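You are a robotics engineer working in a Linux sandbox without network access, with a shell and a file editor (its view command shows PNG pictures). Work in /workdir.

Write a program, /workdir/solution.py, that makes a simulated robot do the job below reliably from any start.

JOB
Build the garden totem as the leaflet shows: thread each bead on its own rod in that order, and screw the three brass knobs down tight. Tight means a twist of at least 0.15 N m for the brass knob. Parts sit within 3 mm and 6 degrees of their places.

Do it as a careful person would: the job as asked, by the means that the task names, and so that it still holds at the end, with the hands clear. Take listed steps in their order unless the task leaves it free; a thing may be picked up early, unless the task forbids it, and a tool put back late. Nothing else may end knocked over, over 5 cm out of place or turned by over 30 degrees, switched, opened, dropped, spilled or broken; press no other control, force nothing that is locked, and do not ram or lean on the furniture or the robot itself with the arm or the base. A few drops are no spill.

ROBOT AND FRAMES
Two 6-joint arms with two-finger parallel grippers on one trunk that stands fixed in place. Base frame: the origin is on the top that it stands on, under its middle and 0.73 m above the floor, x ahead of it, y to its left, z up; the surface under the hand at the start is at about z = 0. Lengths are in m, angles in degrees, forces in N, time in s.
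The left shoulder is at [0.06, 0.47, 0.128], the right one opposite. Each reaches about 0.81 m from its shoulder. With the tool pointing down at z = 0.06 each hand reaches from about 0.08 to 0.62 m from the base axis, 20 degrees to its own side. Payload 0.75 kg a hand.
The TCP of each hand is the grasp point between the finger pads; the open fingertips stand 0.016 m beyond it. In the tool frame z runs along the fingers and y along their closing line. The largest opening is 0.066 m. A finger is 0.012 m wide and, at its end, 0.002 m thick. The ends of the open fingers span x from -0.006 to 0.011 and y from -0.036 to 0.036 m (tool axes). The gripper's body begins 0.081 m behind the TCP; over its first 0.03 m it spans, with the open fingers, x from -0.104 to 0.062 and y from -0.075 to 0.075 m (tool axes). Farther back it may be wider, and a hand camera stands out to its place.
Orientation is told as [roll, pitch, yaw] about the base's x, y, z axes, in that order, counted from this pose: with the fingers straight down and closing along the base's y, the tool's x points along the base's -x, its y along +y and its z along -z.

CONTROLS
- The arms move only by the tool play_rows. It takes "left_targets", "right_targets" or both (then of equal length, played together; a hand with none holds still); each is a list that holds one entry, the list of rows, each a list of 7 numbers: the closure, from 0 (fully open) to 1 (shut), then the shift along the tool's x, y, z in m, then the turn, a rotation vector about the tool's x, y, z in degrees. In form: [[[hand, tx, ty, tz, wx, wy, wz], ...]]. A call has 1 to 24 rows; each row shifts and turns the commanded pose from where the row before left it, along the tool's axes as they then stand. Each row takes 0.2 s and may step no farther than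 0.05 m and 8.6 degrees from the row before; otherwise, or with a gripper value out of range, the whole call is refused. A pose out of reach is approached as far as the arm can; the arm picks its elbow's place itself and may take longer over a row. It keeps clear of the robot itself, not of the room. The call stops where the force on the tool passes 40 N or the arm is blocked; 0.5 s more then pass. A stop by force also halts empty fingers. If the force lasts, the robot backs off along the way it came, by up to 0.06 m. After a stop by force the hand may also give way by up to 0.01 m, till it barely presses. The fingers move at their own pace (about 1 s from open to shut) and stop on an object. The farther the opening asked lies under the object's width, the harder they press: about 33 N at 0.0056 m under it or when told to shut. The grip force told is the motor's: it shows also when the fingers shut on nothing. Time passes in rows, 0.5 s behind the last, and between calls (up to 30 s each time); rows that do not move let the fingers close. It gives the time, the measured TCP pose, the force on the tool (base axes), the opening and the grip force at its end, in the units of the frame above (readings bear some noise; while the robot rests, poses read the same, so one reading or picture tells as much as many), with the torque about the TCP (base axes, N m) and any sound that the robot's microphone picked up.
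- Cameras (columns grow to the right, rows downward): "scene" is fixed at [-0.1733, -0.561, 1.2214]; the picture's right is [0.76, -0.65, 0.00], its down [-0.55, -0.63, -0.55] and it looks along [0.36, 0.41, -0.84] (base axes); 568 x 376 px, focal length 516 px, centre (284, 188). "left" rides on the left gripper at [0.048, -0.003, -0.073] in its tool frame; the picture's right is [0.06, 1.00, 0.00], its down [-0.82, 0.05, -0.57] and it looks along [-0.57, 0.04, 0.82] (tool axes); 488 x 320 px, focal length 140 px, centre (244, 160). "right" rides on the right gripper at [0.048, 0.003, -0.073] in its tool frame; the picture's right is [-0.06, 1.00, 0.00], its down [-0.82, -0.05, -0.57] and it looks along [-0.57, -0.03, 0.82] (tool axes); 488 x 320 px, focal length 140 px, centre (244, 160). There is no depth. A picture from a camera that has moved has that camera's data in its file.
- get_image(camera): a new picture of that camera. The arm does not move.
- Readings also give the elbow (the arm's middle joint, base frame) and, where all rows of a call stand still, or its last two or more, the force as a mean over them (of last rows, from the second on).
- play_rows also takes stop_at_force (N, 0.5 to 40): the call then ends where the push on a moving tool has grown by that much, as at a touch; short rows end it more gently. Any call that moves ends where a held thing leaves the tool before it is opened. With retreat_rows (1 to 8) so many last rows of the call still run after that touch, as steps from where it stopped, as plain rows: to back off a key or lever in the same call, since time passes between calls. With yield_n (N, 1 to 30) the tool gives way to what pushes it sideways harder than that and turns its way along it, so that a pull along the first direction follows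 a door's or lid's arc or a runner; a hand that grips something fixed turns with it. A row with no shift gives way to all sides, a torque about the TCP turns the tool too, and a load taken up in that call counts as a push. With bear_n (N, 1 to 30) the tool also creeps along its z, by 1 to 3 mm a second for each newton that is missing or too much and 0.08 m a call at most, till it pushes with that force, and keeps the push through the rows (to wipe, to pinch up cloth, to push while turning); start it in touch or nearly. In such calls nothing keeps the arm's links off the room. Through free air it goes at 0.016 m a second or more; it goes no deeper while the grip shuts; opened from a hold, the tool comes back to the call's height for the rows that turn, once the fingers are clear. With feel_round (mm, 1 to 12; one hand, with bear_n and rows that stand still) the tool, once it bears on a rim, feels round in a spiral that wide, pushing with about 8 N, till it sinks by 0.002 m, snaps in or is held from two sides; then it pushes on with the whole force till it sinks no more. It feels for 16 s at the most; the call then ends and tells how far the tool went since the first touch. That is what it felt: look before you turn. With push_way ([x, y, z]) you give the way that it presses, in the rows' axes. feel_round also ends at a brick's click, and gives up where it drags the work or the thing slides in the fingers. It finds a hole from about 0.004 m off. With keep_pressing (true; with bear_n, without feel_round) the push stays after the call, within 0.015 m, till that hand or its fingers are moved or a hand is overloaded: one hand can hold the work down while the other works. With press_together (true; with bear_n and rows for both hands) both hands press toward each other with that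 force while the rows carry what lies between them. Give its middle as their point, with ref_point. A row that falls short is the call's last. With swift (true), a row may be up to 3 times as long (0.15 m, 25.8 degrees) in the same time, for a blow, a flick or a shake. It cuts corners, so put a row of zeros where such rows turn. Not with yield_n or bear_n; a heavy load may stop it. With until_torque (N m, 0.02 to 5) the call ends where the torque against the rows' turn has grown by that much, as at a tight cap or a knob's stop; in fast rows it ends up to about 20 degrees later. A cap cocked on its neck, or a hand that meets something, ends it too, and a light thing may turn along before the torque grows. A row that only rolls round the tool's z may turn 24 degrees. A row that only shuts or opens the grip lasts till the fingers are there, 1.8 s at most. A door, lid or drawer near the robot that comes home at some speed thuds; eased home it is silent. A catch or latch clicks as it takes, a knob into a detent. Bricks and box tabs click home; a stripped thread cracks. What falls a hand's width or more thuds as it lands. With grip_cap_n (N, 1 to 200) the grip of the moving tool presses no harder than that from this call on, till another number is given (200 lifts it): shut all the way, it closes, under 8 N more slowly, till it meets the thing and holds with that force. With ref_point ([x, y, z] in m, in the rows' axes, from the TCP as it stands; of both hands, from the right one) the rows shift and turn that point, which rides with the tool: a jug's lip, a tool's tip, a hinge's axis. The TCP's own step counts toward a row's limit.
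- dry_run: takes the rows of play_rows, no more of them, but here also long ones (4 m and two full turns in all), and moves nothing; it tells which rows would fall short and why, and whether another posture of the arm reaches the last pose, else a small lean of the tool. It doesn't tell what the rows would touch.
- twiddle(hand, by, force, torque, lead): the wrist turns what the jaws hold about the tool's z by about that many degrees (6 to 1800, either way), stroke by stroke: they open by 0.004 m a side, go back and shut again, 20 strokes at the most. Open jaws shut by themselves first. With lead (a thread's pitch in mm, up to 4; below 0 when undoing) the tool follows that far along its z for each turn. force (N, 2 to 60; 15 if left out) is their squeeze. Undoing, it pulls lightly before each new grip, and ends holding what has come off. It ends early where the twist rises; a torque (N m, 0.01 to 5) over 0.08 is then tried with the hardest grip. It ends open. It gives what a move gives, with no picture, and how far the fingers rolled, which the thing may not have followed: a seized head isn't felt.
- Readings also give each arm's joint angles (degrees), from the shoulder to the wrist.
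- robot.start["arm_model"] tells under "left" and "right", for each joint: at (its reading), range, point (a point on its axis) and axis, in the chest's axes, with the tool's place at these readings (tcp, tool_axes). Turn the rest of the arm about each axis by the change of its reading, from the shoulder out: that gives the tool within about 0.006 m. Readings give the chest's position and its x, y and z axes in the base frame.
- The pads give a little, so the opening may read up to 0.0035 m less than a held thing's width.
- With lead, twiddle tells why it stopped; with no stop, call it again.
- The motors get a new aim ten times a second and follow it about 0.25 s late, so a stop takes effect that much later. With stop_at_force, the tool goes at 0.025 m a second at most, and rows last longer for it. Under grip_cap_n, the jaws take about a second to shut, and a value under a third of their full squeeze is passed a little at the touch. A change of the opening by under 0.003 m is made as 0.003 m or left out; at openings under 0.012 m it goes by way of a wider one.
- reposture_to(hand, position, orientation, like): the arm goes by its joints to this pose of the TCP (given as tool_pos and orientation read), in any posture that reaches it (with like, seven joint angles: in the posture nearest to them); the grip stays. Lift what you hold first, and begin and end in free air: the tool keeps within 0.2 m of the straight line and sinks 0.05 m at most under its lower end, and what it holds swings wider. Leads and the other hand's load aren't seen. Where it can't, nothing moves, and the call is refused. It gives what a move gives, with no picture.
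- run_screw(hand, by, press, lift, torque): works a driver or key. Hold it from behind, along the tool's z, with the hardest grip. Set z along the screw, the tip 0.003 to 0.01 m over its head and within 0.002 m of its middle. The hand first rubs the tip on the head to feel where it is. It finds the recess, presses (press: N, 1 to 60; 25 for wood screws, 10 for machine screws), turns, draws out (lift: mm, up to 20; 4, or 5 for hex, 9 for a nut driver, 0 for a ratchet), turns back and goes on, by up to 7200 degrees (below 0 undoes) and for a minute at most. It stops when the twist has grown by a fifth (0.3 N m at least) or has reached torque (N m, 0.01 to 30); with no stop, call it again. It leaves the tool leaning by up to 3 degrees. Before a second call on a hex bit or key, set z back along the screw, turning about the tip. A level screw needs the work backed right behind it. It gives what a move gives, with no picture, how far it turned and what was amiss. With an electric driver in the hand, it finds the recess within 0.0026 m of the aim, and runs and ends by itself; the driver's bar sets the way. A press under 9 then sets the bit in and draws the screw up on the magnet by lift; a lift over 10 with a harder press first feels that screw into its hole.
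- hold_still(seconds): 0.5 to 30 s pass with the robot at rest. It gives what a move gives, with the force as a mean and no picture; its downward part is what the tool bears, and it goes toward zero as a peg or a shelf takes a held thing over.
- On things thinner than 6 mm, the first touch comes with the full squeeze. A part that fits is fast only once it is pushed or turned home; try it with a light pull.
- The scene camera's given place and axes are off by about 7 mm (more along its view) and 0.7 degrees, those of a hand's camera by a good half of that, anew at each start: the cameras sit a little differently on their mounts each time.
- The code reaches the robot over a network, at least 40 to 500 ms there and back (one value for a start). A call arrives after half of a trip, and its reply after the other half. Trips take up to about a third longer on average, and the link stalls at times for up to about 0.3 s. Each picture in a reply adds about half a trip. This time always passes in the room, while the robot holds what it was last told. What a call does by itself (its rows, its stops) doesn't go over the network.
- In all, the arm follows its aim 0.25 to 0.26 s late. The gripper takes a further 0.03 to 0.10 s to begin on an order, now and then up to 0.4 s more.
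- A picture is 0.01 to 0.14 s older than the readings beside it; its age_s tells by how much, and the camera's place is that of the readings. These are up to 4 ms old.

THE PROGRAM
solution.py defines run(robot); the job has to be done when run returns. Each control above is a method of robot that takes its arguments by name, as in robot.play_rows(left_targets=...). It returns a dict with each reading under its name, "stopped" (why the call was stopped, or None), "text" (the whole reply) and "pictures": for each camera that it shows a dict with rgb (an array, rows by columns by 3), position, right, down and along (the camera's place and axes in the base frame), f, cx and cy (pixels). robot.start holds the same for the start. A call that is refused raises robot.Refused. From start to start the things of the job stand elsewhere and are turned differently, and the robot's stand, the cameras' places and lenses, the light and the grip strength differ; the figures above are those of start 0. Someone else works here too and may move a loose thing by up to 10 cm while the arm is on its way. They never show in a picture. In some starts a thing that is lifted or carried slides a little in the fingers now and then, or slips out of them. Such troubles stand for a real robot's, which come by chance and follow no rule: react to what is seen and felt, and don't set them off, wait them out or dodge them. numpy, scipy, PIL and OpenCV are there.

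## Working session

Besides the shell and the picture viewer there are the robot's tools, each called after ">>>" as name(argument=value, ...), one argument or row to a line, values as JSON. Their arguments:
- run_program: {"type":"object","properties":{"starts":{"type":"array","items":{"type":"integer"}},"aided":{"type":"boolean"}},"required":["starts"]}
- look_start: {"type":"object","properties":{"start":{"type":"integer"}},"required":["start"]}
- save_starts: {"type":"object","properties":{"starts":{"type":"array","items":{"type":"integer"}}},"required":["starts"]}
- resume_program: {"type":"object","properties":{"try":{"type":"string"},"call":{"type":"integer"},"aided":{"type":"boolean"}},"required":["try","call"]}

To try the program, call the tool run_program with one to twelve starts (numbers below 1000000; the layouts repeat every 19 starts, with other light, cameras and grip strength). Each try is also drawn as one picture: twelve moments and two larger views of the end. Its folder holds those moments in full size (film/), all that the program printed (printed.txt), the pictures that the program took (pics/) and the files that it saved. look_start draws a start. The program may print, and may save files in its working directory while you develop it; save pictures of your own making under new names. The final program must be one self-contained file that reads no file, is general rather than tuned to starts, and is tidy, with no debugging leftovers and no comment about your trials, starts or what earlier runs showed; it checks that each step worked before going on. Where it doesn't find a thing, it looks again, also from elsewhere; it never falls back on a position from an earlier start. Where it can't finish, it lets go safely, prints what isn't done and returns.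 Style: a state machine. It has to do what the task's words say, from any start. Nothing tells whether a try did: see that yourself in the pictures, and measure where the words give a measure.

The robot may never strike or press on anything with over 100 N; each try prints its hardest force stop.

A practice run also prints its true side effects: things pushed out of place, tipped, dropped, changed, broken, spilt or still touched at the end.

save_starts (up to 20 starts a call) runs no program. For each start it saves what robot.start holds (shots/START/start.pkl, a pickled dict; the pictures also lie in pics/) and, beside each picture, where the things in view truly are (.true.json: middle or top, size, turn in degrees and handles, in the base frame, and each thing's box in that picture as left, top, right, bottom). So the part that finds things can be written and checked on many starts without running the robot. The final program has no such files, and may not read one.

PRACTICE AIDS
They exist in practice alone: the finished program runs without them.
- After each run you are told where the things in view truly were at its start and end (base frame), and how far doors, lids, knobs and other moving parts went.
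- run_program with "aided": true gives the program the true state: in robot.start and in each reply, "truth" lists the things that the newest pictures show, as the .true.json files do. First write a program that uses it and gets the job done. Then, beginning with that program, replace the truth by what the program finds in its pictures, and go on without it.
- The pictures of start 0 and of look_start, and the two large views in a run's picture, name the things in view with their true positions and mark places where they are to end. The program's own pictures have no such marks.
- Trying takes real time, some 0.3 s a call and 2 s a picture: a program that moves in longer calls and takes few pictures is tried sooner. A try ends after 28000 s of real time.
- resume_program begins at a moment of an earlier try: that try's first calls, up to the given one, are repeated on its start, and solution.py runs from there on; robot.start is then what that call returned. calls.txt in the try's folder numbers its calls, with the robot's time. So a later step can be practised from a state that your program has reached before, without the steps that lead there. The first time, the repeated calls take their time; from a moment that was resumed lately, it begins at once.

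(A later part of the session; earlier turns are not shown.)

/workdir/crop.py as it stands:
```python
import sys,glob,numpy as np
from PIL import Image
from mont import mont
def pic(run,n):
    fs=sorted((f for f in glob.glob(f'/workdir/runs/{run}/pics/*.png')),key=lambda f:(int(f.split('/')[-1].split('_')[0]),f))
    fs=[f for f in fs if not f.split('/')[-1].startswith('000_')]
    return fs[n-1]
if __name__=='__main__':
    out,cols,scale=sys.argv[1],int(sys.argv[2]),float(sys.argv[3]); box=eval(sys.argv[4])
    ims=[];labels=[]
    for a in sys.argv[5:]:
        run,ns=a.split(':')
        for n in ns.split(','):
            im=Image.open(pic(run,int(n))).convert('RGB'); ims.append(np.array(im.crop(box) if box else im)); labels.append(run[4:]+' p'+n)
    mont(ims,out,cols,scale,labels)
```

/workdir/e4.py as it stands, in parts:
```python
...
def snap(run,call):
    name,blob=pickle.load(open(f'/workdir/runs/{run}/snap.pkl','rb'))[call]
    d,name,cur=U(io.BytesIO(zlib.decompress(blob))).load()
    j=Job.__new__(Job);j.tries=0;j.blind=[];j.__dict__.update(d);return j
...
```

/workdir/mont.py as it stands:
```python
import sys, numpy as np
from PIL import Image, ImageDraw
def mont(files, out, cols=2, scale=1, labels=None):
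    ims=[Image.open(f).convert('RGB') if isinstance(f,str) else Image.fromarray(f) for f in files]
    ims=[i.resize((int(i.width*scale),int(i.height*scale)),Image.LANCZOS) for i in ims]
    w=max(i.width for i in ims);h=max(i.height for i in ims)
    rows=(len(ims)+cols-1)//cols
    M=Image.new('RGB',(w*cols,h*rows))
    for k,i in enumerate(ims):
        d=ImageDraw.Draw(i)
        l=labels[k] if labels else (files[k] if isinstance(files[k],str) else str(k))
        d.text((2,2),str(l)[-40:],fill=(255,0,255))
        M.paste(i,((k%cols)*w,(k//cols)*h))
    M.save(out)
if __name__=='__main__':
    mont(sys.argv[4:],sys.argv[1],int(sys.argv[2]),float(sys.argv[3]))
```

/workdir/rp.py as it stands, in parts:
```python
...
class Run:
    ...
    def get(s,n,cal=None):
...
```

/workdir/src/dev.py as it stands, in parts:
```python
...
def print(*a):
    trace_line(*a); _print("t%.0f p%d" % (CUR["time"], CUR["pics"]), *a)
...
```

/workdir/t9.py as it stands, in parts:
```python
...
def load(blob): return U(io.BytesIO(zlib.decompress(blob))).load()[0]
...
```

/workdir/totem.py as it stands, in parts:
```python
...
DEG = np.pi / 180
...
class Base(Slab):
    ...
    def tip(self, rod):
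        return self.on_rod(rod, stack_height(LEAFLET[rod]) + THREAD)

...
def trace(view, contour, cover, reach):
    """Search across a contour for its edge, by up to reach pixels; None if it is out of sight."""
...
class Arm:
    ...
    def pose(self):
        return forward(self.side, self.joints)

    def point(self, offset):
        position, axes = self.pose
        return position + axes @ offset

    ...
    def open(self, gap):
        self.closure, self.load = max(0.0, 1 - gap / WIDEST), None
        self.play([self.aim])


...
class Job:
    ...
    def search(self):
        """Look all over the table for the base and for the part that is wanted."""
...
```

```bash
cd /workdir && cat > t10.py <<'EOF'
from t9 import *
rows=[]
for r in sorted(glob.glob('runs/051*')+glob.glob('runs/04[67]*')+glob.glob('runs/036_start40')+glob.glob('runs/037_start64')):
    S=pickle.load(open(r+'/snap.pkl','rb'));L=open(r+'/trace.txt').read().split('\n');last=None;k=0
    for i,l in enumerate(L):
        if re.match(r'[a-z_]+ t\d',l):
            w=l.split()
            if w[0]=='inspect':
                d=load(S[int(w[2][1:])][1]) if int(w[2][1:]) in S else None
                g=d['arm'].load.position*1000 if d and d['arm'].load else None
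                m_=re.search(r'\(was \[(.*?)\]',L[i+1]); g=np.array(m_.group(1).split(),float) if m_ else None
            if w[0]=='catch_thread':
                k=k+1 if last=='probe' else 0
                d=load(S[int(w[2][1:])][1]);a=d['arm'];b=d['scene'].base;rod=d['rod']
                nx=next(x.split()[0] for x in L[i+1:] if re.match(r'[a-z_]+ t\d',x))
                m=(a.point(a.load.mouth)-b.tip(rod))*1000;ax=a.pose[1];mt=m@ax
                if k==0 or (k==1 and m[2]>-8): rows.append((nx[:3],k,r[14:],rod,a.side[0],*mt,*a.load.position*1000,g[0],g[2]))
            last=w[0]
for x in sorted(rows,key=lambda x:(x[0],x[1],x[8])): print('%s %d %s r%d %s  mt %5.1f %5.1f %4.1f  load %4.1f %4.1f %4.1f  grasp %4.1f %4.1f'%x)
A=np.array([x[5:] for x in rows if x[0]=='reg']);print(A.mean(0),A.std(0));print(np.corrcoef(A.T).round(2))
EOF
python t10.py | awk 'NR<=12 || /reg 1/ || !/^reg/'; cat src/p5_plan.py | sed -n 1,373p
```

```text
pro 0 57 r0 r  mt   1.3   2.3  3.4  load -2.3 -0.1 10.8  grasp -0.9  7.8
pro 0 70 r1 r  mt   0.7   0.4  2.3  load -1.5 -0.2  7.8  grasp -0.2  6.3
pro 0 67 r1 l  mt  -0.0   0.3  3.8  load -1.5  0.0  8.0  grasp -0.5  7.0
pro 0 74 r0 l  mt   3.2   0.5  3.7  load -1.2 -0.0  8.8  grasp -0.2  8.7
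pro 0 57 r0 r  mt   0.5  -0.3  2.5  load -1.2  0.0 10.3  grasp  0.3  6.7
pro 0 66 r2 r  mt   0.3  -0.3  2.0  load -1.1 -0.2  7.7  grasp -1.1  7.8
pro 0 71 r2 r  mt  -0.0  -0.2  2.4  load -0.7 -0.1  9.0  grasp  1.2  7.6
pro 0 75 r1 l  mt  -1.0   0.4  3.7  load -0.4 -0.1 10.1  grasp -0.4 10.5
pro 0 73 r0 l  mt  -1.1   0.4  4.5  load -0.2  0.3  8.7  grasp  0.4  7.3
pro 0 66 r0 l  mt  -0.3   1.3  5.3  load  0.2 -0.0  6.0  grasp  0.0  6.9
pro 1 57 r0 r  mt   0.5  -3.1  6.9  load -1.2  0.0 10.3  grasp  0.3  6.7
reg 0 62 r1 l  mt  -0.8  -1.1  6.6  load -2.1  0.0  8.9  grasp -0.8  6.5
reg 1 70 r1 r  mt  -2.7  -1.9  6.2  load -1.5 -0.2  7.8  grasp -0.2  6.3
reg 1 67 r1 l  mt  -1.1   1.6  6.3  load -1.5  0.0  8.0  grasp -0.5  7.0
reg 1 66 r2 r  mt  -2.4  -1.8  5.9  load -1.1 -0.2  7.7  grasp -1.1  7.8
reg 1 71 r2 r  mt  -1.2  -2.6  3.1  load -0.7 -0.1  9.0  grasp  1.2  7.6
reg 1 75 r1 l  mt  -1.1   1.3  6.0  load -0.4 -0.1 10.1  grasp -0.4 10.5
[-0.46690959 -0.3799918   5.38023443 -0.44690749 -0.01867485  7.50590727
 -0.22826087  6.91521739] [1.05044407 1.1928172  1.17958204 0.89924477 0.13250658 1.78571239
 0.65297415 1.11276534]
[[ 1.    0.25 -0.16  0.27  0.15 -0.36 -0.26 -0.15]
 [ 0.25  1.   -0.05  0.1   0.46 -0.05 -0.27  0.12]
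 [-0.16 -0.05  1.   -0.29 -0.05  0.36 -0.06  0.03]
 [ 0.27  0.1  -0.29  1.    0.18 -0.38  0.5  -0.12]
 [ 0.15  0.46 -0.05  0.18  1.    0.07  0.03  0.13]
 [-0.36 -0.05  0.36 -0.38  0.07  1.    0.08  0.58]
 [-0.26 -0.27 -0.06  0.5   0.03  0.08  1.   -0.  ]
 [-0.15  0.12  0.03 -0.12  0.13  0.58 -0.    1.  ]]


# ---------------------------------------------------------------------------------------------
# Planning poses and ways
# ---------------------------------------------------------------------------------------------

JOINT_RANGE = np.array([[-75.3, -95, 20, -120, 20, -165], [75.3, 66, 144, 120, 123.5, 165]]) * DEG
WRIST_RANGE = 260 * DEG                       # of the wrist's bend and roll together
AZIMUTHS = np.arange(24)[:, None] * 15 * DEG
HOVER = 0.006                                 # a part's height over a rod before it goes on
BACK_OFF = 0.06                               # how far from a grasp the hand stops to look

# Poses of the left hand, which the right hand mirrors: x, y, z, and azimuth and lean in degrees.
PARKED = (0.26, 0.45, 0.26, 0, 0)
TOUR = ((0.22, 0.30, 0.23, 0, 0), (0.39, 0.30, 0.23, 0, 0), (0.40, 0.12, 0.26, 0, 8),
        (0.26, 0.10, 0.26, 0, 0), (0.24, 0.14, 0.26, 35, 25), (0.28, 0.22, 0.23, 70, 35),
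        (0.38, 0.18, 0.25, 105, 25), (0.40, 0.04, 0.26, 50, 20), (0.32, 0.30, 0.16, 60, 10),
        (0.22, 0.33, 0.14, -50, 10))

# Boxes round the hand, in millimetres along the tool's axes: from x, |y|, z, to x, |y|, z, and the
# room that each has to keep. For the fingers, y counts from the pad.
FINGER_BOXES = np.array([[-4, 0, 10, 10, 4, 16, 1], [-8, 0, 0, 13, 8, 10, 2],
                         [-14, 0, -16, 16, 15, 0, 4], [-25, 0, -45, 21, 30, -16, 5],
                         [-30, 0, -80, 22, 38, -45, 5]]) / 1000
BODY_BOXES = np.array([[-37, 0, -105, 37, 40, -80, 6], [-37, 40, -105, 37, 78, -75, 7],
                       [37, 0, -115, 68, 25, -62, 7], [-122, 0, -145, 40, 35, -92, 8],
                       [-45, 0, -245, 45, 45, -145, 10]]) / 1000


def station(side, x, y, z, azimuth, lean):
    sign = SIDES[side]
    return inverse(side, np.array([x, sign * y, z]), hand_pose(-sign * azimuth * DEG, lean * DEG))


def hand_boxes(gap, load=None):
    boxes = np.r_[FINGER_BOXES + np.array([0, 1, 0, 0, 1, 0, 0]) * gap / 2, BODY_BOXES]
    if load is None:
        return boxes
    low, high = (load.position + sign * load.shape.extent(sign * load.axis) for sign in (-1, 1))
    return np.r_[boxes, [[low[0], 0, low[2], *high, 0.002]]]


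def box_corners(boxes):
    picks = np.array(list(product((0, 3), (1, 4), (2, 5))))
    return np.concatenate([boxes[:, picks], boxes[:, picks] * [1, -1, 1]], 1)


def backwards(axes):
    """The direction from which the hand comes to a grasp: between its own axis and the vertical."""
    return unit(UP - axes[..., 2])


def upright(load):
    """Hand axes that stand a held part upright, one for each azimuth."""
    return turn(2, AZIMUTHS[:, 0]) @ swing(TOOL_DOWN @ load.axis, UP) @ TOOL_DOWN


@dataclass
class Plan:
    """A pose for one hand, with a part that it holds or is to hold at a point in the room."""
    cost: float
    side: str = None
    axes: np.ndarray = None
    point: np.ndarray = None
    load: Part = None
    gap: float = None         # the opening for which there is room
    on_rod: bool = False

    def __bool__(self):
        return bool(np.isfinite(self.cost))

    def joints(self, point):
        return inverse(self.side, point - self.axes @ self.load.position, self.axes, LEAST_BEND)

    @property
    def way_out(self):
        return BACK_OFF * backwards(self.axes)


def cheapest(plans):
    return min(plans, key=lambda plan: plan.cost, default=Plan(np.inf))


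class Planner:
    """Chooses poses and ways that the arms reach and that keep clear of all in the scene.

    In a tight place, slack gives up that much of the room that is otherwise kept.
    """

    def __init__(self, scene, arms, slack=0.0):
        self.scene, self.arms, self.base, self.slack = scene, arms, scene.base, slack
        self.tips = np.array([self.base.tip(rod) for rod in RODS])
        balls = [(*point, ROD_RADIUS) for rod in RODS
                 for point in np.linspace(self.base.top(rod), self.tips[rod] - ROD_RADIUS * UP, 14)]
        for part in scene.loose + self.base.parts:
            ring = max(part.shape.radius - part.shape.half, 0.003)
            balls += [(*point, part.shape.half)
                      for point in part.world(circle(ring, 0, int(ring / 0.0016) + 2))]
        self.balls = np.array(balls)

    def opening(self, part, spare):
        return min(WIDEST, 2 * part.shape.radius + max(spare - 2 * self.slack, 0.008))

    def headroom(self, points):
        """How far points are from the table and the slabs, the leaflet and the robot's stands."""
        x, y, z = np.moveaxis(points, -1, 0)
        up, across, off = np.moveaxis(self.scene.leaflet.local(points), -1, 0)
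        sheet = np.maximum.reduce([off, abs(across) - SHEET_SIZE[1] / 2, up - SHEET_SIZE[0]])
        beside = abs(y - self.scene.board.position[1]) - BOARD_SIZE[1] / 2
        shoulder = np.hypot(x - SHOULDERS["left"][0], abs(y) - SHOULDERS["left"][1])
        return np.minimum.reduce([
            z, self.scene.board.distance(points), self.base.distance(points), sheet - 0.004,
            np.maximum(0.13 - beside, z - 0.06), np.hypot(x, y) - 0.06,
            np.maximum(shoulder - 0.07, z - 0.2)])

    def tip_room(self, positions, axes, gap):
        corners = box_corners(hand_boxes(gap)[:1])[0]
        return self.headroom(positions[..., None, :] + corners @ np.swapaxes(axes, -1, -2)).min(-1)

    def room(self, side, joints, gap, load=None):
        """For each pose, the spare room round each piece of the hand and round the forearm."""
        positions, axes = forward(side, joints)
        boxes = hand_boxes(gap, load)
        corners = positions[:, None] + box_corners(boxes).reshape(-1, 3) @ np.swapaxes(axes, 1, 2)
        fixed = self.headroom(corners).reshape(len(joints), len(boxes), 16).min(2)

        local = (self.balls[:, :3] - positions[:, None]) @ axes
        local[..., 1] = abs(local[..., 1])
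        pose, ball = np.nonzero((abs(local - [-0.03, 0, -0.09]) < [0.125, 0.11, 0.16]).all(2))
        near = local[pose, ball, None]
        outside = np.maximum(np.maximum(boxes[:, :3] - near, near - boxes[:, 3:6]), 0)
        loose = np.full(fixed.shape, 0.06)
        np.minimum.at(loose, pose, np.linalg.norm(outside, axis=2) - self.balls[ball, 3:])

        wrists = positions - HAND * axes[..., 2]
        along = (turn(2, joints[:, 0]) @ turn(1, joints[:, 1] + joints[:, 2]))[..., 2]
        apart = np.linspace(wrists, wrists - FOREARM * along, 11)[:, :, None] - self.tips
        apart[..., 2] = np.maximum(apart[..., 2], 0)
        rods = np.linalg.norm(apart, axis=3).min((0, 2)) - 0.055
        return np.c_[fixed - boxes[:, 6], loose - boxes[:, 6], rods] + self.slack

    def strain(self, side, joints):
        """A cost that grows towards the ends of the joints' ranges and is infinite beyond them."""
        q, elbow = joints - self.arms[side].calibration.joints.value, joints[..., 2]
        inside = ((q > JOINT_RANGE[0]) & (q < JOINT_RANGE[1])).all(-1)
        inside &= (q[..., 4] + abs(q[..., 5]) < WRIST_RANGE) & (elbow > JOINT_RANGE[0, 2])
        cost = 0.5 * np.exp((JOINT_RANGE[0, 2] - elbow) / (10 * DEG))
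        return np.where(inside, cost + 0.03 * q[..., 5] ** 2 + 0.1 * q[..., 3] ** 2, np.inf)

    def assess(self, side, positions, axes, way_out, gap, cost, load=None, most=120):
        """Add the costs of poses, and of the way out of them, to what they cost so far."""
        stops = [inverse(side, positions + share * way_out, axes) for share in (0, 0.5, 1)]
        cost = cost + np.maximum(self.strain(side, stops[0]), self.strain(side, stops[2]))
        order = np.argsort(cost)[:np.isfinite(cost).sum()]
        for first in range(0, len(order), most):
            batch = order[first:first + most]
            if cost[batch[0]] > cost[order[:first]].min(initial=np.inf) + 1:
                cost[order[first:]] = np.inf
                break
            for joints in stops if np.any(way_out) else stops[:1]:
                room = self.room(side, joints[batch], gap, load)
                crowding = 0.15 * np.exp(-np.maximum(room, 0) / 0.004).sum(1)
                cost[batch] += np.where(room.min(1, initial=1) < 0, np.inf, crowding)
                batch = batch[np.isfinite(cost[batch])]
        return cost

    def route(self, arm, goal):
        """The corners of a short and clear way to these joint angles."""
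        side, legs = arm.side, {}

        def lifts(joints):
            position, axes = forward(side, joints)
            low, high = (position + UP * max(level - position[2], 0.02) for level in (0.13, 0.25))
            inward = high + 0.2 * (SHOULDERS[side] - position) * [1, 1, 0] + 0.02 * UP
            swung = joints - [0, 18 * DEG, 0, 0, 0, 0]
            return [*inverse(side, np.array([low, high, inward]), axes, 15 * DEG), swung]

        def leg(a, b):
            if (a, b) not in legs:
                steps = step_count(side, nodes[a], nodes[b], 0.015, 7 * DEG)
                path = np.linspace(nodes[a], nodes[b], int(steps) + 2)
                room = self.room(side, path, arm.gap, arm.load).min(1)
                cost = 0.15 + 0.02 * steps + np.exp(-room / 0.004)[1:-1].sum()
                legs[a, b] = cost if room.min() > min(ends.min(), 0) - 0.002 else np.inf
            return legs[a, b]

        nodes = [arm.joints, *lifts(arm.joints), goal, *lifts(goal), station(side, *PARKED)]
        ends = self.room(side, np.array([arm.joints, goal]), arm.gap, arm.load)
        usable = np.isfinite(self.strain(side, np.array(nodes)))
        ways = ([], [1], [2], [1, 2], [3], [1, 3], [4], [1, 4])
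        best, best_cost = None, np.inf
        for hub, out, back in product(([], [10]), ways, ways):
            vias = out + hub + [via + 5 for via in back[::-1]]
            cost = 0 if usable[vias].all() else np.inf
            for a, b in zip([0] + vias, vias + [5]):
                cost += leg(a, b) if cost + 0.15 + len(hub) < best_cost else np.inf
            if cost < best_cost:
                best, best_cost = vias + [5], cost
        if best is None:
            raise Interrupted("there is no clear way")
        return [nodes[k] for k in best]

    def viewpoint(self, arm, points, near, taken=(), steep=1.0):
        """Joint angles for a close picture of the first point that shows the others as well.

        The camera keeps away from the views already taken, and the pose keeps to the joint angles
        near; steep says how much it is to look from above.
        """
        poses = hand_pose(AZIMUTHS, np.array([-12, 0, 15, 30]) * DEG).reshape(-1, 3, 3)
        spots = np.array(list(product((-70, -35, 0, 30, 45), (-50, 0, 50), (40, 65, 110)))) / 1000
        positions = points[0] - (spots @ np.swapaxes(poses, 1, 2)).reshape(-1, 3)
        axes, view = np.repeat(poses, len(spots), 0), arm.last_view()
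        seen = view.sees(view.from_tool((points - positions[:, None]) @ axes), view.bare, 0)
        sight = positions + axes @ arm.calibration.camera_position - points[0]
        cost = (4 * (1 - seen.mean(1)) + np.linalg.norm(sight, axis=1) / 0.07
                + steep * angle_between(sight, UP)
                + 0.6 * np.linalg.norm(inverse(arm.side, positions, axes) - near, axis=1))
        for other in taken:
            cost += 3 * np.exp(-angle_between(sight, other.position - points[0]) / 0.5)
        cost[~seen[:, 0] | (positions[:, 2] < 0.06)] = np.inf
        cost = self.assess(arm.side, positions, axes, 0.0, arm.gap + 0.01, cost, arm.load)
        if not np.isfinite(cost.min()):
            raise Interrupted("there is no place to look from")
        return inverse(arm.side, positions[cost.argmin()], axes[cost.argmin()])

    def screwing(self, side, tip, margin=0.003):
        """A pose for turning a knob on a tip or a margin beside it: upright, or nearly so."""
        leans = np.r_[[0 * UP], circle(1.5 * DEG, 0, 8), circle(3 * DEG, 0, 8)]
        axes = Rotation.from_rotvec(leans).as_matrix() @ hand_pose(-SIDES[side], 0)
        joints = inverse(side, tip + circle(margin, 0.024, 8), axes[:, None])
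        cost = self.strain(side, joints).max(1) + np.linalg.norm(leans, axis=1) / DEG
        return Plan(cost.min(), side, axes[cost.argmin()])

    def reaches(self, base, margin):
        """Whether each rod of a base has an arm that can screw there, with a margin to spare."""
        return all(any(self.screwing(side, tip, margin) for side in SIDES)
                   for tip in map(base.tip, RODS))

    def screwing_side(self, rod):
        plan = cheapest(self.screwing(side, self.tips[rod]) for side in SIDES)
        return plan.side if plan else None

    def mounting(self, side, load, rod):
        """The best pose in which to let a held part go on its rod."""
        slant, half, top = angle_between(load.axis, -UP), load.shape.half, self.base.top(rod)
        axes = self.base.level @ upright(load)
        if load.kind == KNOB:
            axes = swing(-UP, self.screwing(side, self.tips[rod]).axes[:, 2]) @ axes
            true = slant < 6 * DEG and abs(load.position[0]) < 0.003 and load.position[2] > 0
            falls, allowed = np.array([THREAD]), true and side == self.screwing_side(rod)
        else:
            highest = max(np.linalg.norm(self.tips[rod] - top) - 0.02, 0.003)
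            falls = np.minimum([0.003, 0.018, 0.03, 0.04, 0.05, 0.057, 0.064], highest)
            allowed = slant < 38 * DEG
        if not allowed:
            return Plan(np.inf)
        axes, falls = np.tile(axes, (len(falls), 1, 1)), np.repeat(falls, len(AZIMUTHS))
        points = top + np.outer(falls + half, self.base.axes[:, 2])
        positions, gap = points - axes @ load.position, self.opening(load, 0.009)
        joints = inverse(side, positions, axes)
        detour = np.linalg.norm(joints - self.arms[side].joints, axis=1)
        if load.kind == KNOB:                 # the wrist is wound back for a long first stroke
            detour = 7 * abs(joints[:, 5] + 140 * DEG)
        way_out = self.tips[rod] + (HOVER + half) * UP - points
        cost = self.assess(side, positions, axes, way_out, gap,
                           (falls / 0.06) ** 2 + (slant / (25 * DEG)) ** 2 + 0.15 * detour)
        return Plan(cost.min(), side, axes[cost.argmin()], points[cost.argmin()], load, gap, True)

    def spots(self, shape, side, rod):
        """Free places on the board in this arm's reach, and how badly each suits the rod's arm."""
        board, balls = self.scene.board, self.balls
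        points = grid(np.arange(0.14, 0.52, 0.02), np.arange(-0.4, 0.41, 0.02), board.position[2])
        points = points.reshape(-1, 3)
        free = (np.linalg.norm(points[:, None, :2] - balls[:, :2], axis=2) - balls[:, 3]).min(1)
        free = np.minimum(free, -self.base.inside(points) - 0.02) - shape.radius
        reach, next_reach = (np.linalg.norm((points - SHOULDERS[arm])[:, :2], axis=1)
                             for arm in (side, self.screwing_side(rod) or side))
        cost = (2 * np.exp(-free / 0.02) + 9 * ramp(next_reach, 0.52, 0.62)
                + ramp(reach, 0.45, 0.7) + ramp(-reach, -0.32, -0.2))
        cramped = np.minimum(free, board.inside(points) - shape.radius) < 0.012
        cost[cramped | (reach > 0.68)] = np.inf
        best = np.argsort(cost)[:60:2]
        return points[best], cost[best]

    def relay(self, side, load, rod):
        """The best pose in which to stand a held part on the board, for a new grasp."""
        spots, spot_costs = self.spots(load.shape, side, rod)
        standing, gap = upright(load), self.opening(load, 0.01)
        slant = angle_between(load.axis, -UP)
        tilts = np.unique(np.minimum(np.array([0, 10, 20, 30, 75, 90, 100, 180]) * DEG, slant))
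        eases = np.outer(tilts, unit(np.cross(standing[..., 2], -UP))).reshape(-1, 3)
        axes = Rotation.from_rotvec(eases).as_matrix() @ np.tile(standing, (len(tilts), 1, 1))
        axes = axes[axes[:, 2, 2] < -np.cos(55 * DEG)]
        tops = axes @ load.axis
        tilts = angle_between(tops, UP)
        towards = unit((SHOULDERS[side] - spots) * [1, 1, 0]) @ unit(tops * [1, 1, 0]).T
        lying = 4.5 - towards + 5 * (abs(tilts - 85 * DEG) > 20 * DEG)
        cost = spot_costs[:, None] + np.where(tilts < 40 * DEG, tilts / (15 * DEG), lying)
        points = (spots[:, None] + np.outer(load.shape.extent(-tops[:, 2]), UP)).reshape(-1, 3)
        axes = np.tile(axes, (len(spots), 1, 1))
        clear = self.tip_room(points - axes @ load.position, axes, gap)
        points[:, 2] += np.maximum(0.0025 - clear, 0.0005)
        cost = self.assess(side, points - axes @ load.position, axes, BACK_OFF * backwards(axes),
                           gap, cost.ravel() + 3)
        return Plan(cost.min(), side, axes[cost.argmin()], points[cost.argmin()], load, gap)

    def delivery(self, side, load, rod):
        return self.mounting(side, load, rod) or self.relay(side, load, rod)

    def grasps(self, side, part):
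        """One hand's best grasp for each way in which the part may come to lie in it."""
        top = part.axis * (-1 if part.shape.symmetric and part.axis[2] < 0 else 1)
        poses = hand_pose(AZIMUTHS, np.arange(-140, 141, 7) * DEG).reshape(-1, 3, 3)
        axes = turn(2, np.arctan2(top[1], top[0])) @ turn(1, angle_between(top, UP)) @ poses
        axes = np.r_[axes, poses] if part.tilt > 8 * DEG else axes
        axes = axes[axes[:, 2, 2] < -np.cos(52 * DEG)]
        tops = top @ axes
        tops *= np.where(part.shape.symmetric & (tops[:, 2:] > 0), -1, 1)

        offsets = np.outer(np.linspace(0.004, 0.0135, 11), UP)
        offsets = offsets[5:] if part.kind == KNOB else offsets + [0.003, 0, 0]
        gap, places = self.opening(part, 0.018), part.position - offsets @ np.swapaxes(axes, 1, 2)
        clear = np.minimum(*(self.tip_room(places, axes[:, None], width)
                             for width in (gap, 2 * part.shape.radius)))
        clear = clear + self.slack > min(part.shape.half / 4, 0.003)
        offsets = offsets[clear.argmax(1)]
        cost = (np.where(clear.any(1), 0, np.inf) + 0.7 * ramp(offsets[:, 2], 0.009, 0.0135)
                + 6 * abs(tops[:, 1]) + abs(axes[:, 2, 1]) + 0.8 * angle_between(tops, -UP)
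                + 0.3 * (1 + axes[:, 2, 2]))
        positions = part.position - (axes @ offsets[..., None])[..., 0]
        cost = self.assess(side, positions, axes, BACK_OFF * backwards(axes), gap, cost, most=400)
        best = {}
        for k in np.argsort(cost)[:np.isfinite(cost).sum()]:
            best.setdefault(tuple((tops[k] * 9).round()), k)
        loads = {k: Part(part.kind, offsets[k], tops[k]) for k in best.values()}
        return [Plan(cost[k], side, axes[k], part.position, load, gap) for k, load in loads.items()]

    def grasp(self, part, rod, shunned=()):
        """The grasp that gets a part best to its rod; it differs from shunned ones if it can."""
        plans = [plan for side in SIDES for plan in self.grasps(side, part)]
        for plan, other in product(plans, shunned):
            plan.cost += 2 * np.exp(-np.linalg.norm(plan.axes - other.axes) / 0.4
                                    - np.linalg.norm(plan.point - other.point) / 0.03)
        best = Plan(np.inf)
        for plan in sorted(plans, key=lambda plan: plan.cost)[:18]:
            if plan.cost < best.cost:
                plan.cost += self.delivery(plan.side, plan.load, rod).cost
                best = cheapest([best, plan])
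        return best

    def pull(self):
        """A grip on an end rod, and a short pull on it that brings all rods within reach."""
        base, load, pulls = self.base, Part(KNOB, [0.003, 0, 0.005]), []
        loose = self.balls[base.inside(self.balls[:, :3]) < 0]
        for length, rod, azimuth in product(np.arange(0.01, 0.13, 0.01), (0, 2), AZIMUTHS[:, 0]):
            pull = length * turn(2, azimuth)[:, 0]
            moved = base.dragged(rod, pull)
            sliding = self.scene.board.inside(np.r_[base.far_feet(rod), moved.far_feet(rod)])
            room = (-moved.inside(loose[:, :3]) - loose[:, 3]).min(initial=1)
            bare = self.tips[rod, 2] - base.top(rod)[2] > 0.037
            if bare and min(sliding.min(), room) > 0.004 and self.reaches(moved, 0.021):
                pulls.append((length + 0.06 * np.exp(-room / 0.02), rod, pull))
        axes = hand_pose(AZIMUTHS, np.array([25, 35, 43, 50]) * DEG).reshape(-1, 3, 3)
        for _, rod, pull in sorted(pulls, key=lambda option: option[0]):
            point, plans = base.top(rod) + 0.022 * UP, []
            positions = point - axes @ load.position
            for side in SIDES:
                cost = self.strain(side, inverse(side, positions + 1.2 * pull + 0.03 * UP, axes))
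                cost = self.assess(side, positions, axes, BACK_OFF * backwards(axes), 0.024, cost)
                plans.append(Plan(cost.min(), side, axes[cost.argmin()], point, load, 0.024))
            if cheapest(plans):
                return cheapest(plans), rod, pull
        raise Interrupted("the base cannot be pulled within reach")
```

```bash
cd /workdir && python - <<'EOF'
from crop import *
ims=[];labels=[]
for run,ns in (('051_start73',(94,95,96,97,98,104,121,122)),('051_start57',(293,294,295,297))):
    for n in ns:
        im=np.array(Image.open(pic(run,n)).convert('RGB').crop((208,95,288,175))).astype(float)
        im=(255*(im/255)**0.6).astype(np.uint8);ims.append(im);labels.append(run[4:]+' p%d'%n)
mont(ims,'m1.png',4,4.5,labels)
EOF
sed -n 335,473p src/p2_vision.py
```

```text
@dataclass
class Edges:
    """What was found along a contour, point by point."""
    points: np.ndarray
    normals: np.ndarray     # in the picture, outwards
    offsets: np.ndarray     # how many pixels farther out the edge lies
    clarity: np.ndarray     # from 0 to 1
    lengths: np.ndarray     # how much of the contour each point stands for


def trace(view, contour, cover, reach):
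    """Search across a contour for its edge, by up to reach pixels; None if it is out of sight."""
    pixels, depth = view.project(contour.points)
    order = np.flatnonzero(depth > 0.02)
    if len(order) < 3:
        return None
    if contour.closed:
        hull = cv2.convexHull(pixels[order].astype(np.float32), returnPoints=False)[:, 0]
        order = order[np.r_[hull, hull[0]]]
    steps = np.diff(pixels[order], axis=0)
    arc = np.r_[0, np.cumsum(np.hypot(*steps.T) + 1e-9)]
    spacing = np.clip(arc[-1] / 40, 1.2, 5)
    marks = np.arange(0.5, arc[-1], spacing)
    edge = np.searchsorted(arc, marks) - 1
    share = ((marks - arc[edge]) / np.diff(arc)[edge])[:, None]
    points = contour.points[order[edge]] * (1 - share) + contour.points[order[edge + 1]] * share
    seen = view.sees(points, cover, contour.level)
    if seen.sum() < 5:
        return None
    points, normals = points[seen], unit(steps[edge[seen], ::-1] * [1, -1])
    pixels, depth = view.project(points)

    offsets = np.arange(-2 * reach - 4, 2 * reach + 5) / 2
    colours = view.sample(pixels[:, None] + offsets[:, None] * normals[:, None])
    inner, outer = colours[:, 2:-6] + colours[:, 3:-5], colours[:, 5:-3] + colours[:, 6:-2]
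    contrast = np.linalg.norm(outer - inner, axis=2) / ((outer + inner).mean(2) + 120)
    gate, tint = np.full(contrast.shape, contour.trust), view.tint(colours)
    for material, sign in ((contour.inside, 1), (contour.outside, -1)):
        if material:
            suits = MATERIALS[material](*tint)
            suits = (suits[:, :-2] + suits[:, 1:-1] + suits[:, 2:]) / 3
            gate = np.clip(sign * (suits[:, :-6] - suits[:, 6:]), gate, 1)
    offsets, rows = offsets[4:-4], np.arange(len(points))
    merit = np.sqrt(contrast) * gate * np.exp(-0.5 * (offsets / reach) ** 2)
    best = np.clip(merit.argmax(1), 1, len(offsets) - 2)
    for _ in range(2):
        best = np.clip(best - 1 + np.argmax([contrast[rows, best + k] for k in (-1, 0, 1)], 0),
                       1, len(offsets) - 2)
    before, peak, after = (contrast[rows, best + k] for k in (-1, 0, 1))
    bend = np.minimum(before - 2 * peak + after, -1e-6)
    found = offsets[best] + np.clip((before - after) / (4 * bend), -0.5, 0.5)
    clarity = gate[rows, best] * ramp(peak, 0.01, 0.08)
    return Edges(points, normals, found, clarity, spacing * depth / view.focal)


def trace_body(view, body, cover, reach):
    traces = [trace(view, contour, cover, reach) for contour in body.contours(view)]
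    columns = zip(*(vars(edges).values() for edges in traces if edges))
    return Edges(*map(np.concatenate, columns)) if any(traces) else None


def wrenches(view, edges):
    """How many pixels each point moves along its normal per shift and turn about the origin."""
    local = (edges.points - view.position) @ view.axes
    depth = local[:, 2:]
    slope = np.c_[edges.normals, -np.sum(edges.normals * local[:, :2] / depth, 1)]
    push = (slope * view.focal / depth) @ view.axes.T
    return np.c_[push, np.cross(edges.points, push)]


def twists(centre, axes):
    """Columns for shifts along these axes and turns about them, through the centre."""
    return np.block([[axes, np.cross(centre, axes.T).T], [np.zeros((3, 3)), axes]])


def adjust(bodies, views, reaches, others=(), calibrate=False):
    """Move the bodies, and with calibrate the cameras, till their contours lie on the edges."""
    held = any(body.held for body in bodies)
    unknowns = [body for body in bodies if body.spread.any()]
    if calibrate:
        calibrations = list(dict.fromkeys(view.calibration for view in views))
        unknowns += [u for c in calibrations for u in (c.joints, c.mount)]
        unknowns += [view.play for view in views]
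    slots = {unknown: np.arange(6) + 6 * k for k, unknown in enumerate(unknowns)}
    stiffness = np.concatenate([np.maximum(u.spread, 1e-6) ** -2.0 for u in unknowns])
    covers = [{False: view.cover(others) if others else view.bare,
               True: view.cover(fingers=False) if held else None} for view in views]
    for reach in reaches:
        terms = []
        for (view, cover), body in product(zip(views, covers), bodies):
            edges = trace_body(view, body, cover[body.held], reach)
            if not edges:
                continue
            motions = {body: twists(body.position, body.frame)} if body in slots else {}
            if calibrate:
                motions[view.calibration.mount] = -twists(view.position, view.tool_axes)
            if calibrate and not body.held:
                joints = -joint_twists(view.calibration.side, view.joints)
                motions[view.calibration.joints] = motions[view.play] = joints
            terms.append((edges, np.concatenate([slots[unknown] for unknown in motions]),
                          wrenches(view, edges) @ np.hstack(list(motions.values()))))
        pull = -stiffness * np.concatenate([unknown.value for unknown in unknowns])
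        step = np.zeros(len(pull))
        for scale in (reach, reach / 2, reach / 4):
            matrix, vector = np.diag(stiffness), pull.copy()
            for edges, columns, jacobian in terms:
                miss = (edges.offsets - jacobian @ step[columns]) / max(scale, 0.5)
                weighted = jacobian.T * (2 * edges.clarity / (1 + miss ** 2))
                matrix[np.ix_(columns, columns)] += weighted @ jacobian
                vector[columns] += weighted @ edges.offsets
            step = np.linalg.solve(matrix, vector)
        for unknown, slot in slots.items():
            unknown.shift(step[slot])
        for view in views if calibrate else ():
            view.place()


def evidence(body, views, others=()):
    """How much of a body's contours lies on clear edges, and how much is in sight, per view."""
    total = np.zeros(2)
    for view in views:
        cover = view.cover(others, fingers=not body.held) if others or body.held else view.bare
        edges = trace_body(view, body, cover, 2)
        if edges:
            on_edge = edges.clarity * np.exp(-(edges.offsets / 1.1) ** 2)
            total += edges.lengths @ on_edge, edges.lengths.sum()
    return total / max(len(views), 1)


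def merit(body, views):
    """The length of contour that speaks for a body, less a toll on all that should show."""
    confirmed, in_sight = evidence(body, views)
    return confirmed - 0.2 * in_sight


def agreement(body, views, others=()):
    """The share, from 0 to 1, of a body's visible contours that lies on clear edges."""
    confirmed, in_sight = evidence(body, views, others)
    return confirmed / max(in_sight, 1e-6)
```

View /workdir/m1.png

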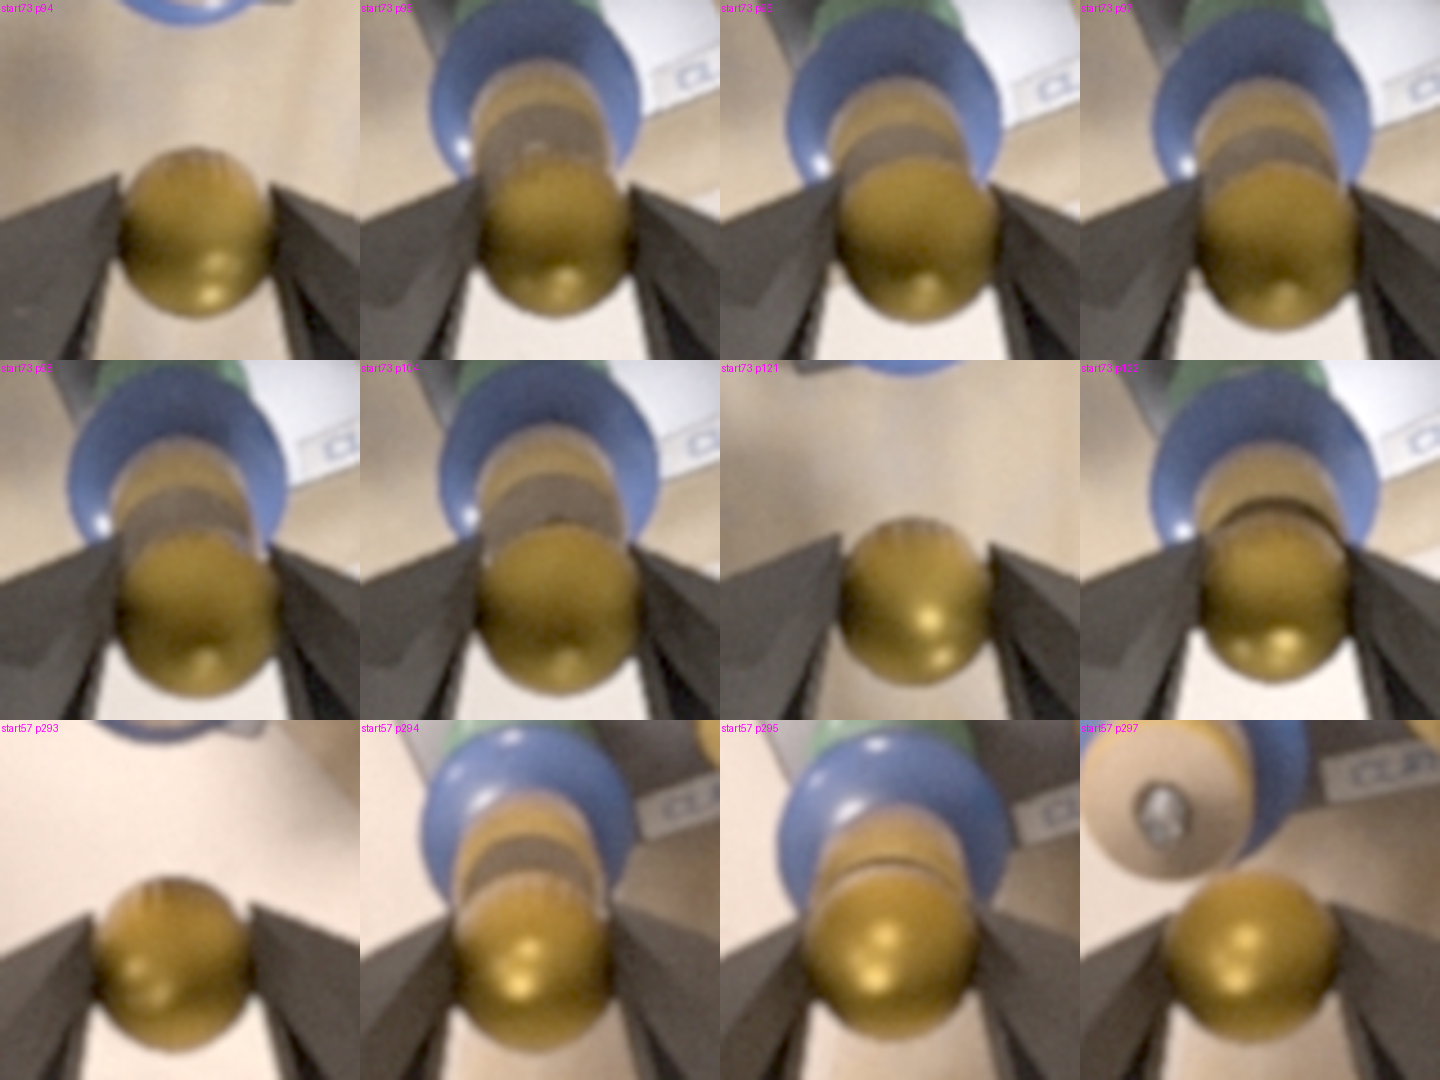

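```bash
cd /workdir && grep -E "^[a-z_]+ t[0-9]" runs/051_start57/trace.txt | awk '{k=$7" "$8" "$9; if(k!=p){printf "\n%s %s %s:",$2,$4,k; p=k} printf " %s",substr($1,1,4)}' | cut -c1-170 | sed -n 8,75p; echo; python - <<'EOF'
from rp import *
np.set_printoptions(precision=0,suppress=True)
R=Run('051_start57')
for n in (21,):
    v,S=R.get(n)
    for p in S.loose: print(p.kind,p.position*1000,round(p.tilt/DEG))
EOF
```

```text
t322 p40 2 white disc: appr gras insp aim thre rele veri
t373 p44 0 brown tapered: appr gras insp aim thre rele veri
t424 p48 1 green round: appr gras insp aim thre rele veri
t466 p52 2 blue tapered: appr gras insp aim thre rele veri
t528 p56 0 blue disc: appr gras insp aim reco sear exam appr gras reco sear exam appr gras insp aim thre rele veri
t714 p86 1 white tapered: appr gras insp aim thre rele veri
t754 p90 2 green barrel: appr exam sear exam appr exam sear veri exam sear veri exam sear
t1096 p163 0 yellow barrel: exam appr exam appr gras insp aim thre rele veri
t1172 p173 1 brown disc: exam appr gras insp aim thre rele veri
t1236 p179 2 green barrel: exam sear veri
t1349 p204 1 blue round: appr gras insp aim thre rele veri
t1402 p208 2 green barrel: sear veri sear exam sear veri
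t1684 p272 0 brass knob: exam appr gras insp aim thre catc prob catc regr reco veri exam appr gras insp put_ exam appr gras insp aim thre catc prob catc prob catc prob ca
t2424 p344 1 brass knob: exam appr gras insp put_ exam appr gras insp put_ exam appr gras insp put_ exam appr gras insp put_ exam appr gras insp put_ exam appr gras insp 

blue disc [467. 267.  21.] 0
green disc [348. 350.  21.] 0
blue tapered [ 339. -327.   23.] 0
white tapered [252. 303.  24.] 0
white disc [440. 386.  21.] 0
yellow tapered [472. 173.  24.] 0
brown round [347. 267.  26.] 0
brown tapered [ 233. -387.   11.] 0
yellow disc [ 474. -152.   21.] 0
white round [ 232. -252.   26.] 0
blue barrel [281. 234.  25.] 0
brass knob [ 379. -169.   23.] 0
blue round [ 417. -351.   26.] 0
brass knob [515. 112.  11.] 150
brown disc [ 491. -242.   17.] 38
yellow barrel [190. 290.  18.] 26
green round [ 291. -173.   26.] 0
brass knob [497. -29.  15.] 28
green barrel [ 413. -298.   25.] 0
```

```bash
cd /workdir && for r in runs/051* runs/047*; do grep -B3 "does not show on its rod" $r/trace.txt | grep -E "^regrip t|topmost" | awk -v r=${r#runs/} '/^regrip/{printf "%s %s %s r%s",r,$2,$4,$7;next}{print " "$2}'; done; echo; cat runs/051*/trace.txt | awk '/^regrip t/{p=1} /^verify t/{p=0} p&&/topmost/{h[int($2*20)]++} END{for(k=0;k<20;k++) printf "%.2f:%d ",k/20,h[k]}'; echo; for r in runs/051*; do echo -n "${r#runs/051_} "; grep -h -A7 "^tighten" $r/trace.txt | grep -E "^tighten|twist" | awk '/^tighten/{if(n)printf "%.2f ",s/n; if($7!=r)printf "| r%s: ",$7; r=$7;k=0;n=0;s=0;next}{k++; if(k>2){s+=$6;n++}} END{printf "%.2f",s/n}'; grep -o "grip [0-9.]*$" $r/printed.txt | awk '{print "  "$0}'; done
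```

```text
051_start57 t1793 p279 r0 0.00
051_start57 t1998 p298 r0 0.00
051_start66 t1154 p118 r0 0.16
051_start67 t1593 p169 r0 0.18
051_start67 t2232 p220 r1 0.24
051_start69 t1625 p124 r2 0.23
051_start70 t1135 p115 r0 0.08
051_start71 t1310 p115 r0 0.02
051_start74 t1245 p118 r0 0.03
047_start62 t1569 p154 r2 0.20

0.00:4 0.05:1 0.10:0 0.15:2 0.20:2 0.25:4 0.30:8 0.35:27 0.40:62 0.45:86 0.50:66 0.55:44 0.60:18 0.65:6 0.70:3 0.75:0 0.80:0 0.85:0 0.90:0 0.95:0 
start57 0.23 | r1: 0.21  grip 33.6
start63 0.09 0.15 0.25 | r2: 0.15 0.14 0.20 | r1: 0.11 0.18 0.16 0.17 0.12 0.15 0.17 0.13 -0.02 0.21  grip 20.8
start66 0.02 0.27 | r2: 0.21  grip 33.9
start67 0.17 0.24 | r2: 0.21 | r1: 0.17 0.26  grip 30.8
start68 0.17 0.19 0.18 0.17 0.12 0.19 0.17 0.18 0.13 0.20 | r2: 0.21 | r1: 0.16 0.20 0.23  grip 26.0
start69 0.21 | r2: 0.15 0.18 0.19 | r1: 0.15 0.18 0.19  grip 22.7
start70 0.22 | r2: 0.16 0.21 | r1: 0.15 0.23  grip 28.6
start71 0.22 | r2: 0.15 0.25 | r1: 0.17 0.24  grip 33.8
start72 0.24 | r2: 0.21 | r1: 0.18 0.24  grip 33.7
start73 0.06 0.22 | r2: 0.23 | r1: 0.13 0.19 0.25  grip 33.6
start74 0.24 | r2: 0.22 | r1: 0.18 0.28  grip 28.9
start75 0.12 0.28 | r2: 0.27 | r1: 0.15 0.26  grip 33.8
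```

```bash
cd /workdir && show(){ awk -v a="$2" -v n="$3" '$0~a{p=1} p&&n-->0{print}' runs/$1/trace.txt | sed 's/^ */ /; s/  */ /g' | cut -c1-130; }; show 051_start57 "^approach t754" 22; echo ...; show 051_start57 "^examine t2424" 34; python - <<'EOF'
from rp import *
from mont import mont
R=Run('051_start57')
ims=[];lab=[]
for n in (91,92,93):
    v,S=R.get(n);ims.append(v.rgb.astype(np.uint8));lab.append('p%d'%n)
R=Run('051_start57')
import crop
for run,n in (('051_start67',170),('051_start70',116),('051_start71',116)):
    ims.append(np.array(Image.open(crop.pic(run,n)).convert('RGB')));lab.append(run+' %d'%n)
mont(ims,'m1.png',3,1.1,lab)
EOF
```

```text
 approach t754 c348 p90 cpu36 rod 2 green barrel #1
 best_plan right cost 2.0 lean 21 slant 21 rod False at [ 413.3 -297.7 24.7] gap 48
 follow_part False 0.18 [1.2 0. 0. ] at [ 413.3 -297.7 24.7]
 examine t767 c353 p91 cpu37 rod 2 green barrel #2
 recognise False 0.18 [ 413.3 -297.7 24.7] tilt 0
 search t773 c358 p93 cpu38 rod 2 green barrel #3
 follow_base True 0.42 [-0.1 -1. 0.9] [-0.5 -0.1 0.3]
 review found; last green barrel [ 412.1 -295. 31.1]
 examine t812 c380 p103 cpu45 rod 2 green barrel #4
 recognise True 0.26 [ 413.3 -297.3 24.8] tilt 0
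 approach t827 c385 p105 cpu45 rod 2 green barrel #4
 best_plan right cost 2.1 lean 21 slant 21 rod False at [ 413.3 -297.3 24.8] gap 48
 follow_part False 0.19 [ 1. -0. -0.2] at [ 413.3 -297.3 24.8]
 examine t838 c389 p106 cpu46 rod 2 green barrel #5
 recognise False 0.18 [ 413.3 -297.3 24.8] tilt 0
 search t844 c394 p108 cpu47 rod 2 green barrel #6
 follow_base True 0.41 [0.1 0.3 0.8] [-0.4 0. -0.1]
 follow_base True 0.50 [0.3 1.2 0.2] [ 0.1 0. -0.1]
 verify t928 c436 p127 cpu57 rod 2 green barrel #6
 follow_base True 0.50 [-1.4 0.9 0.3] [-0.3 0.1 -0.2]
 topmost 0.50 None
 follow_base True 0.40 [-2.7 -3.6 -1.7] [0.8 0.3 0.2]
...
 examine t2424 c1153 p344 cpu181 rod 1 brass knob #1
 recognise True 0.57 [ 515.1 -119.9 11.3] tilt 129
 approach t2439 c1159 p346 cpu182 rod 1 brass knob #1
 best_plan right cost 20.0 lean 28 slant 156 rod False at [ 515.1 -119.9 11.3] gap 43
 follow_part True 0.71 [-1. -0.2 0.6] at [ 514.1 -120.1 11.8]
 grasp t2444 c1162 p347 cpu182 rod 1 brass knob #1
 move [-2.8 6.6 -1.3]
 centre [-1.3 0.7 -3.3]
 move [-2. 5. -2.]
 inspect t2458 c1169 p347 cpu182 rod 1 brass knob #1
 fit_load 0.54 [-1.8 -0.5 9.9] tilt -159 (was [-2.8 -0. 10.3] -159) gap 24.3
 best_plan right cost 16.0 lean 0 slant 158 rod False at [240. -60. 23.9] gap 35
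 put_down t2458 c1170 p348 cpu182 rod 1 brass knob #1
 fit_load 0.60 [-4.8 -0.5 14. ] tilt -159 (was [-1.8 -0.5 9.9] -159) gap 24.3
 move [-1.9 2.1 0.9]
 move [1.7 0.5 1.6]
 examine t2472 c1175 p349 cpu182 rod 1 brass knob #2
 recognise True 0.37 [240. -67.9 26.7] tilt 0
 approach t2479 c1180 p351 cpu183 rod 1 brass knob #2
 best_plan left cost 0.5 lean 0 slant 0 rod False at [240. -67.9 26.7] gap 43
 follow_part True 0.69 [-0.5 0.1 0.5] at [239.5 -67.7 27.3]
 grasp t2493 c1185 p352 cpu184 rod 1 brass knob #2
 move [-0. -0.1 -0.9]
 centre [-0. -0.1 -0.9]
 move [-0.3 1. -4. ]
 inspect t2502 c1188 p352 cpu184 rod 1 brass knob #2
 fit_load 0.68 [1.4 0.3 9.4] tilt 159 (was [-0.8 -0. 4.1] 1) gap 24.6
 best_plan left cost 11.6 lean 0 slant 158 rod False at [380. 360. 23.9] gap 35
 put_down t2502 c1189 p353 cpu184 rod 1 brass knob #2
 fit_load 0.62 [ 1.4 -0.1 9.6] tilt 159 (was [1.4 0.3 9.4] 159) gap 24.6
 move [ 1.2 -0. -1.2]
 move [-0.2 -0.1 0.1]
 examine t2518 c1195 p354 cpu185 rod 1 brass knob #3
 recognise True 0.65 [381.3 360.4 22.4] tilt 159
```

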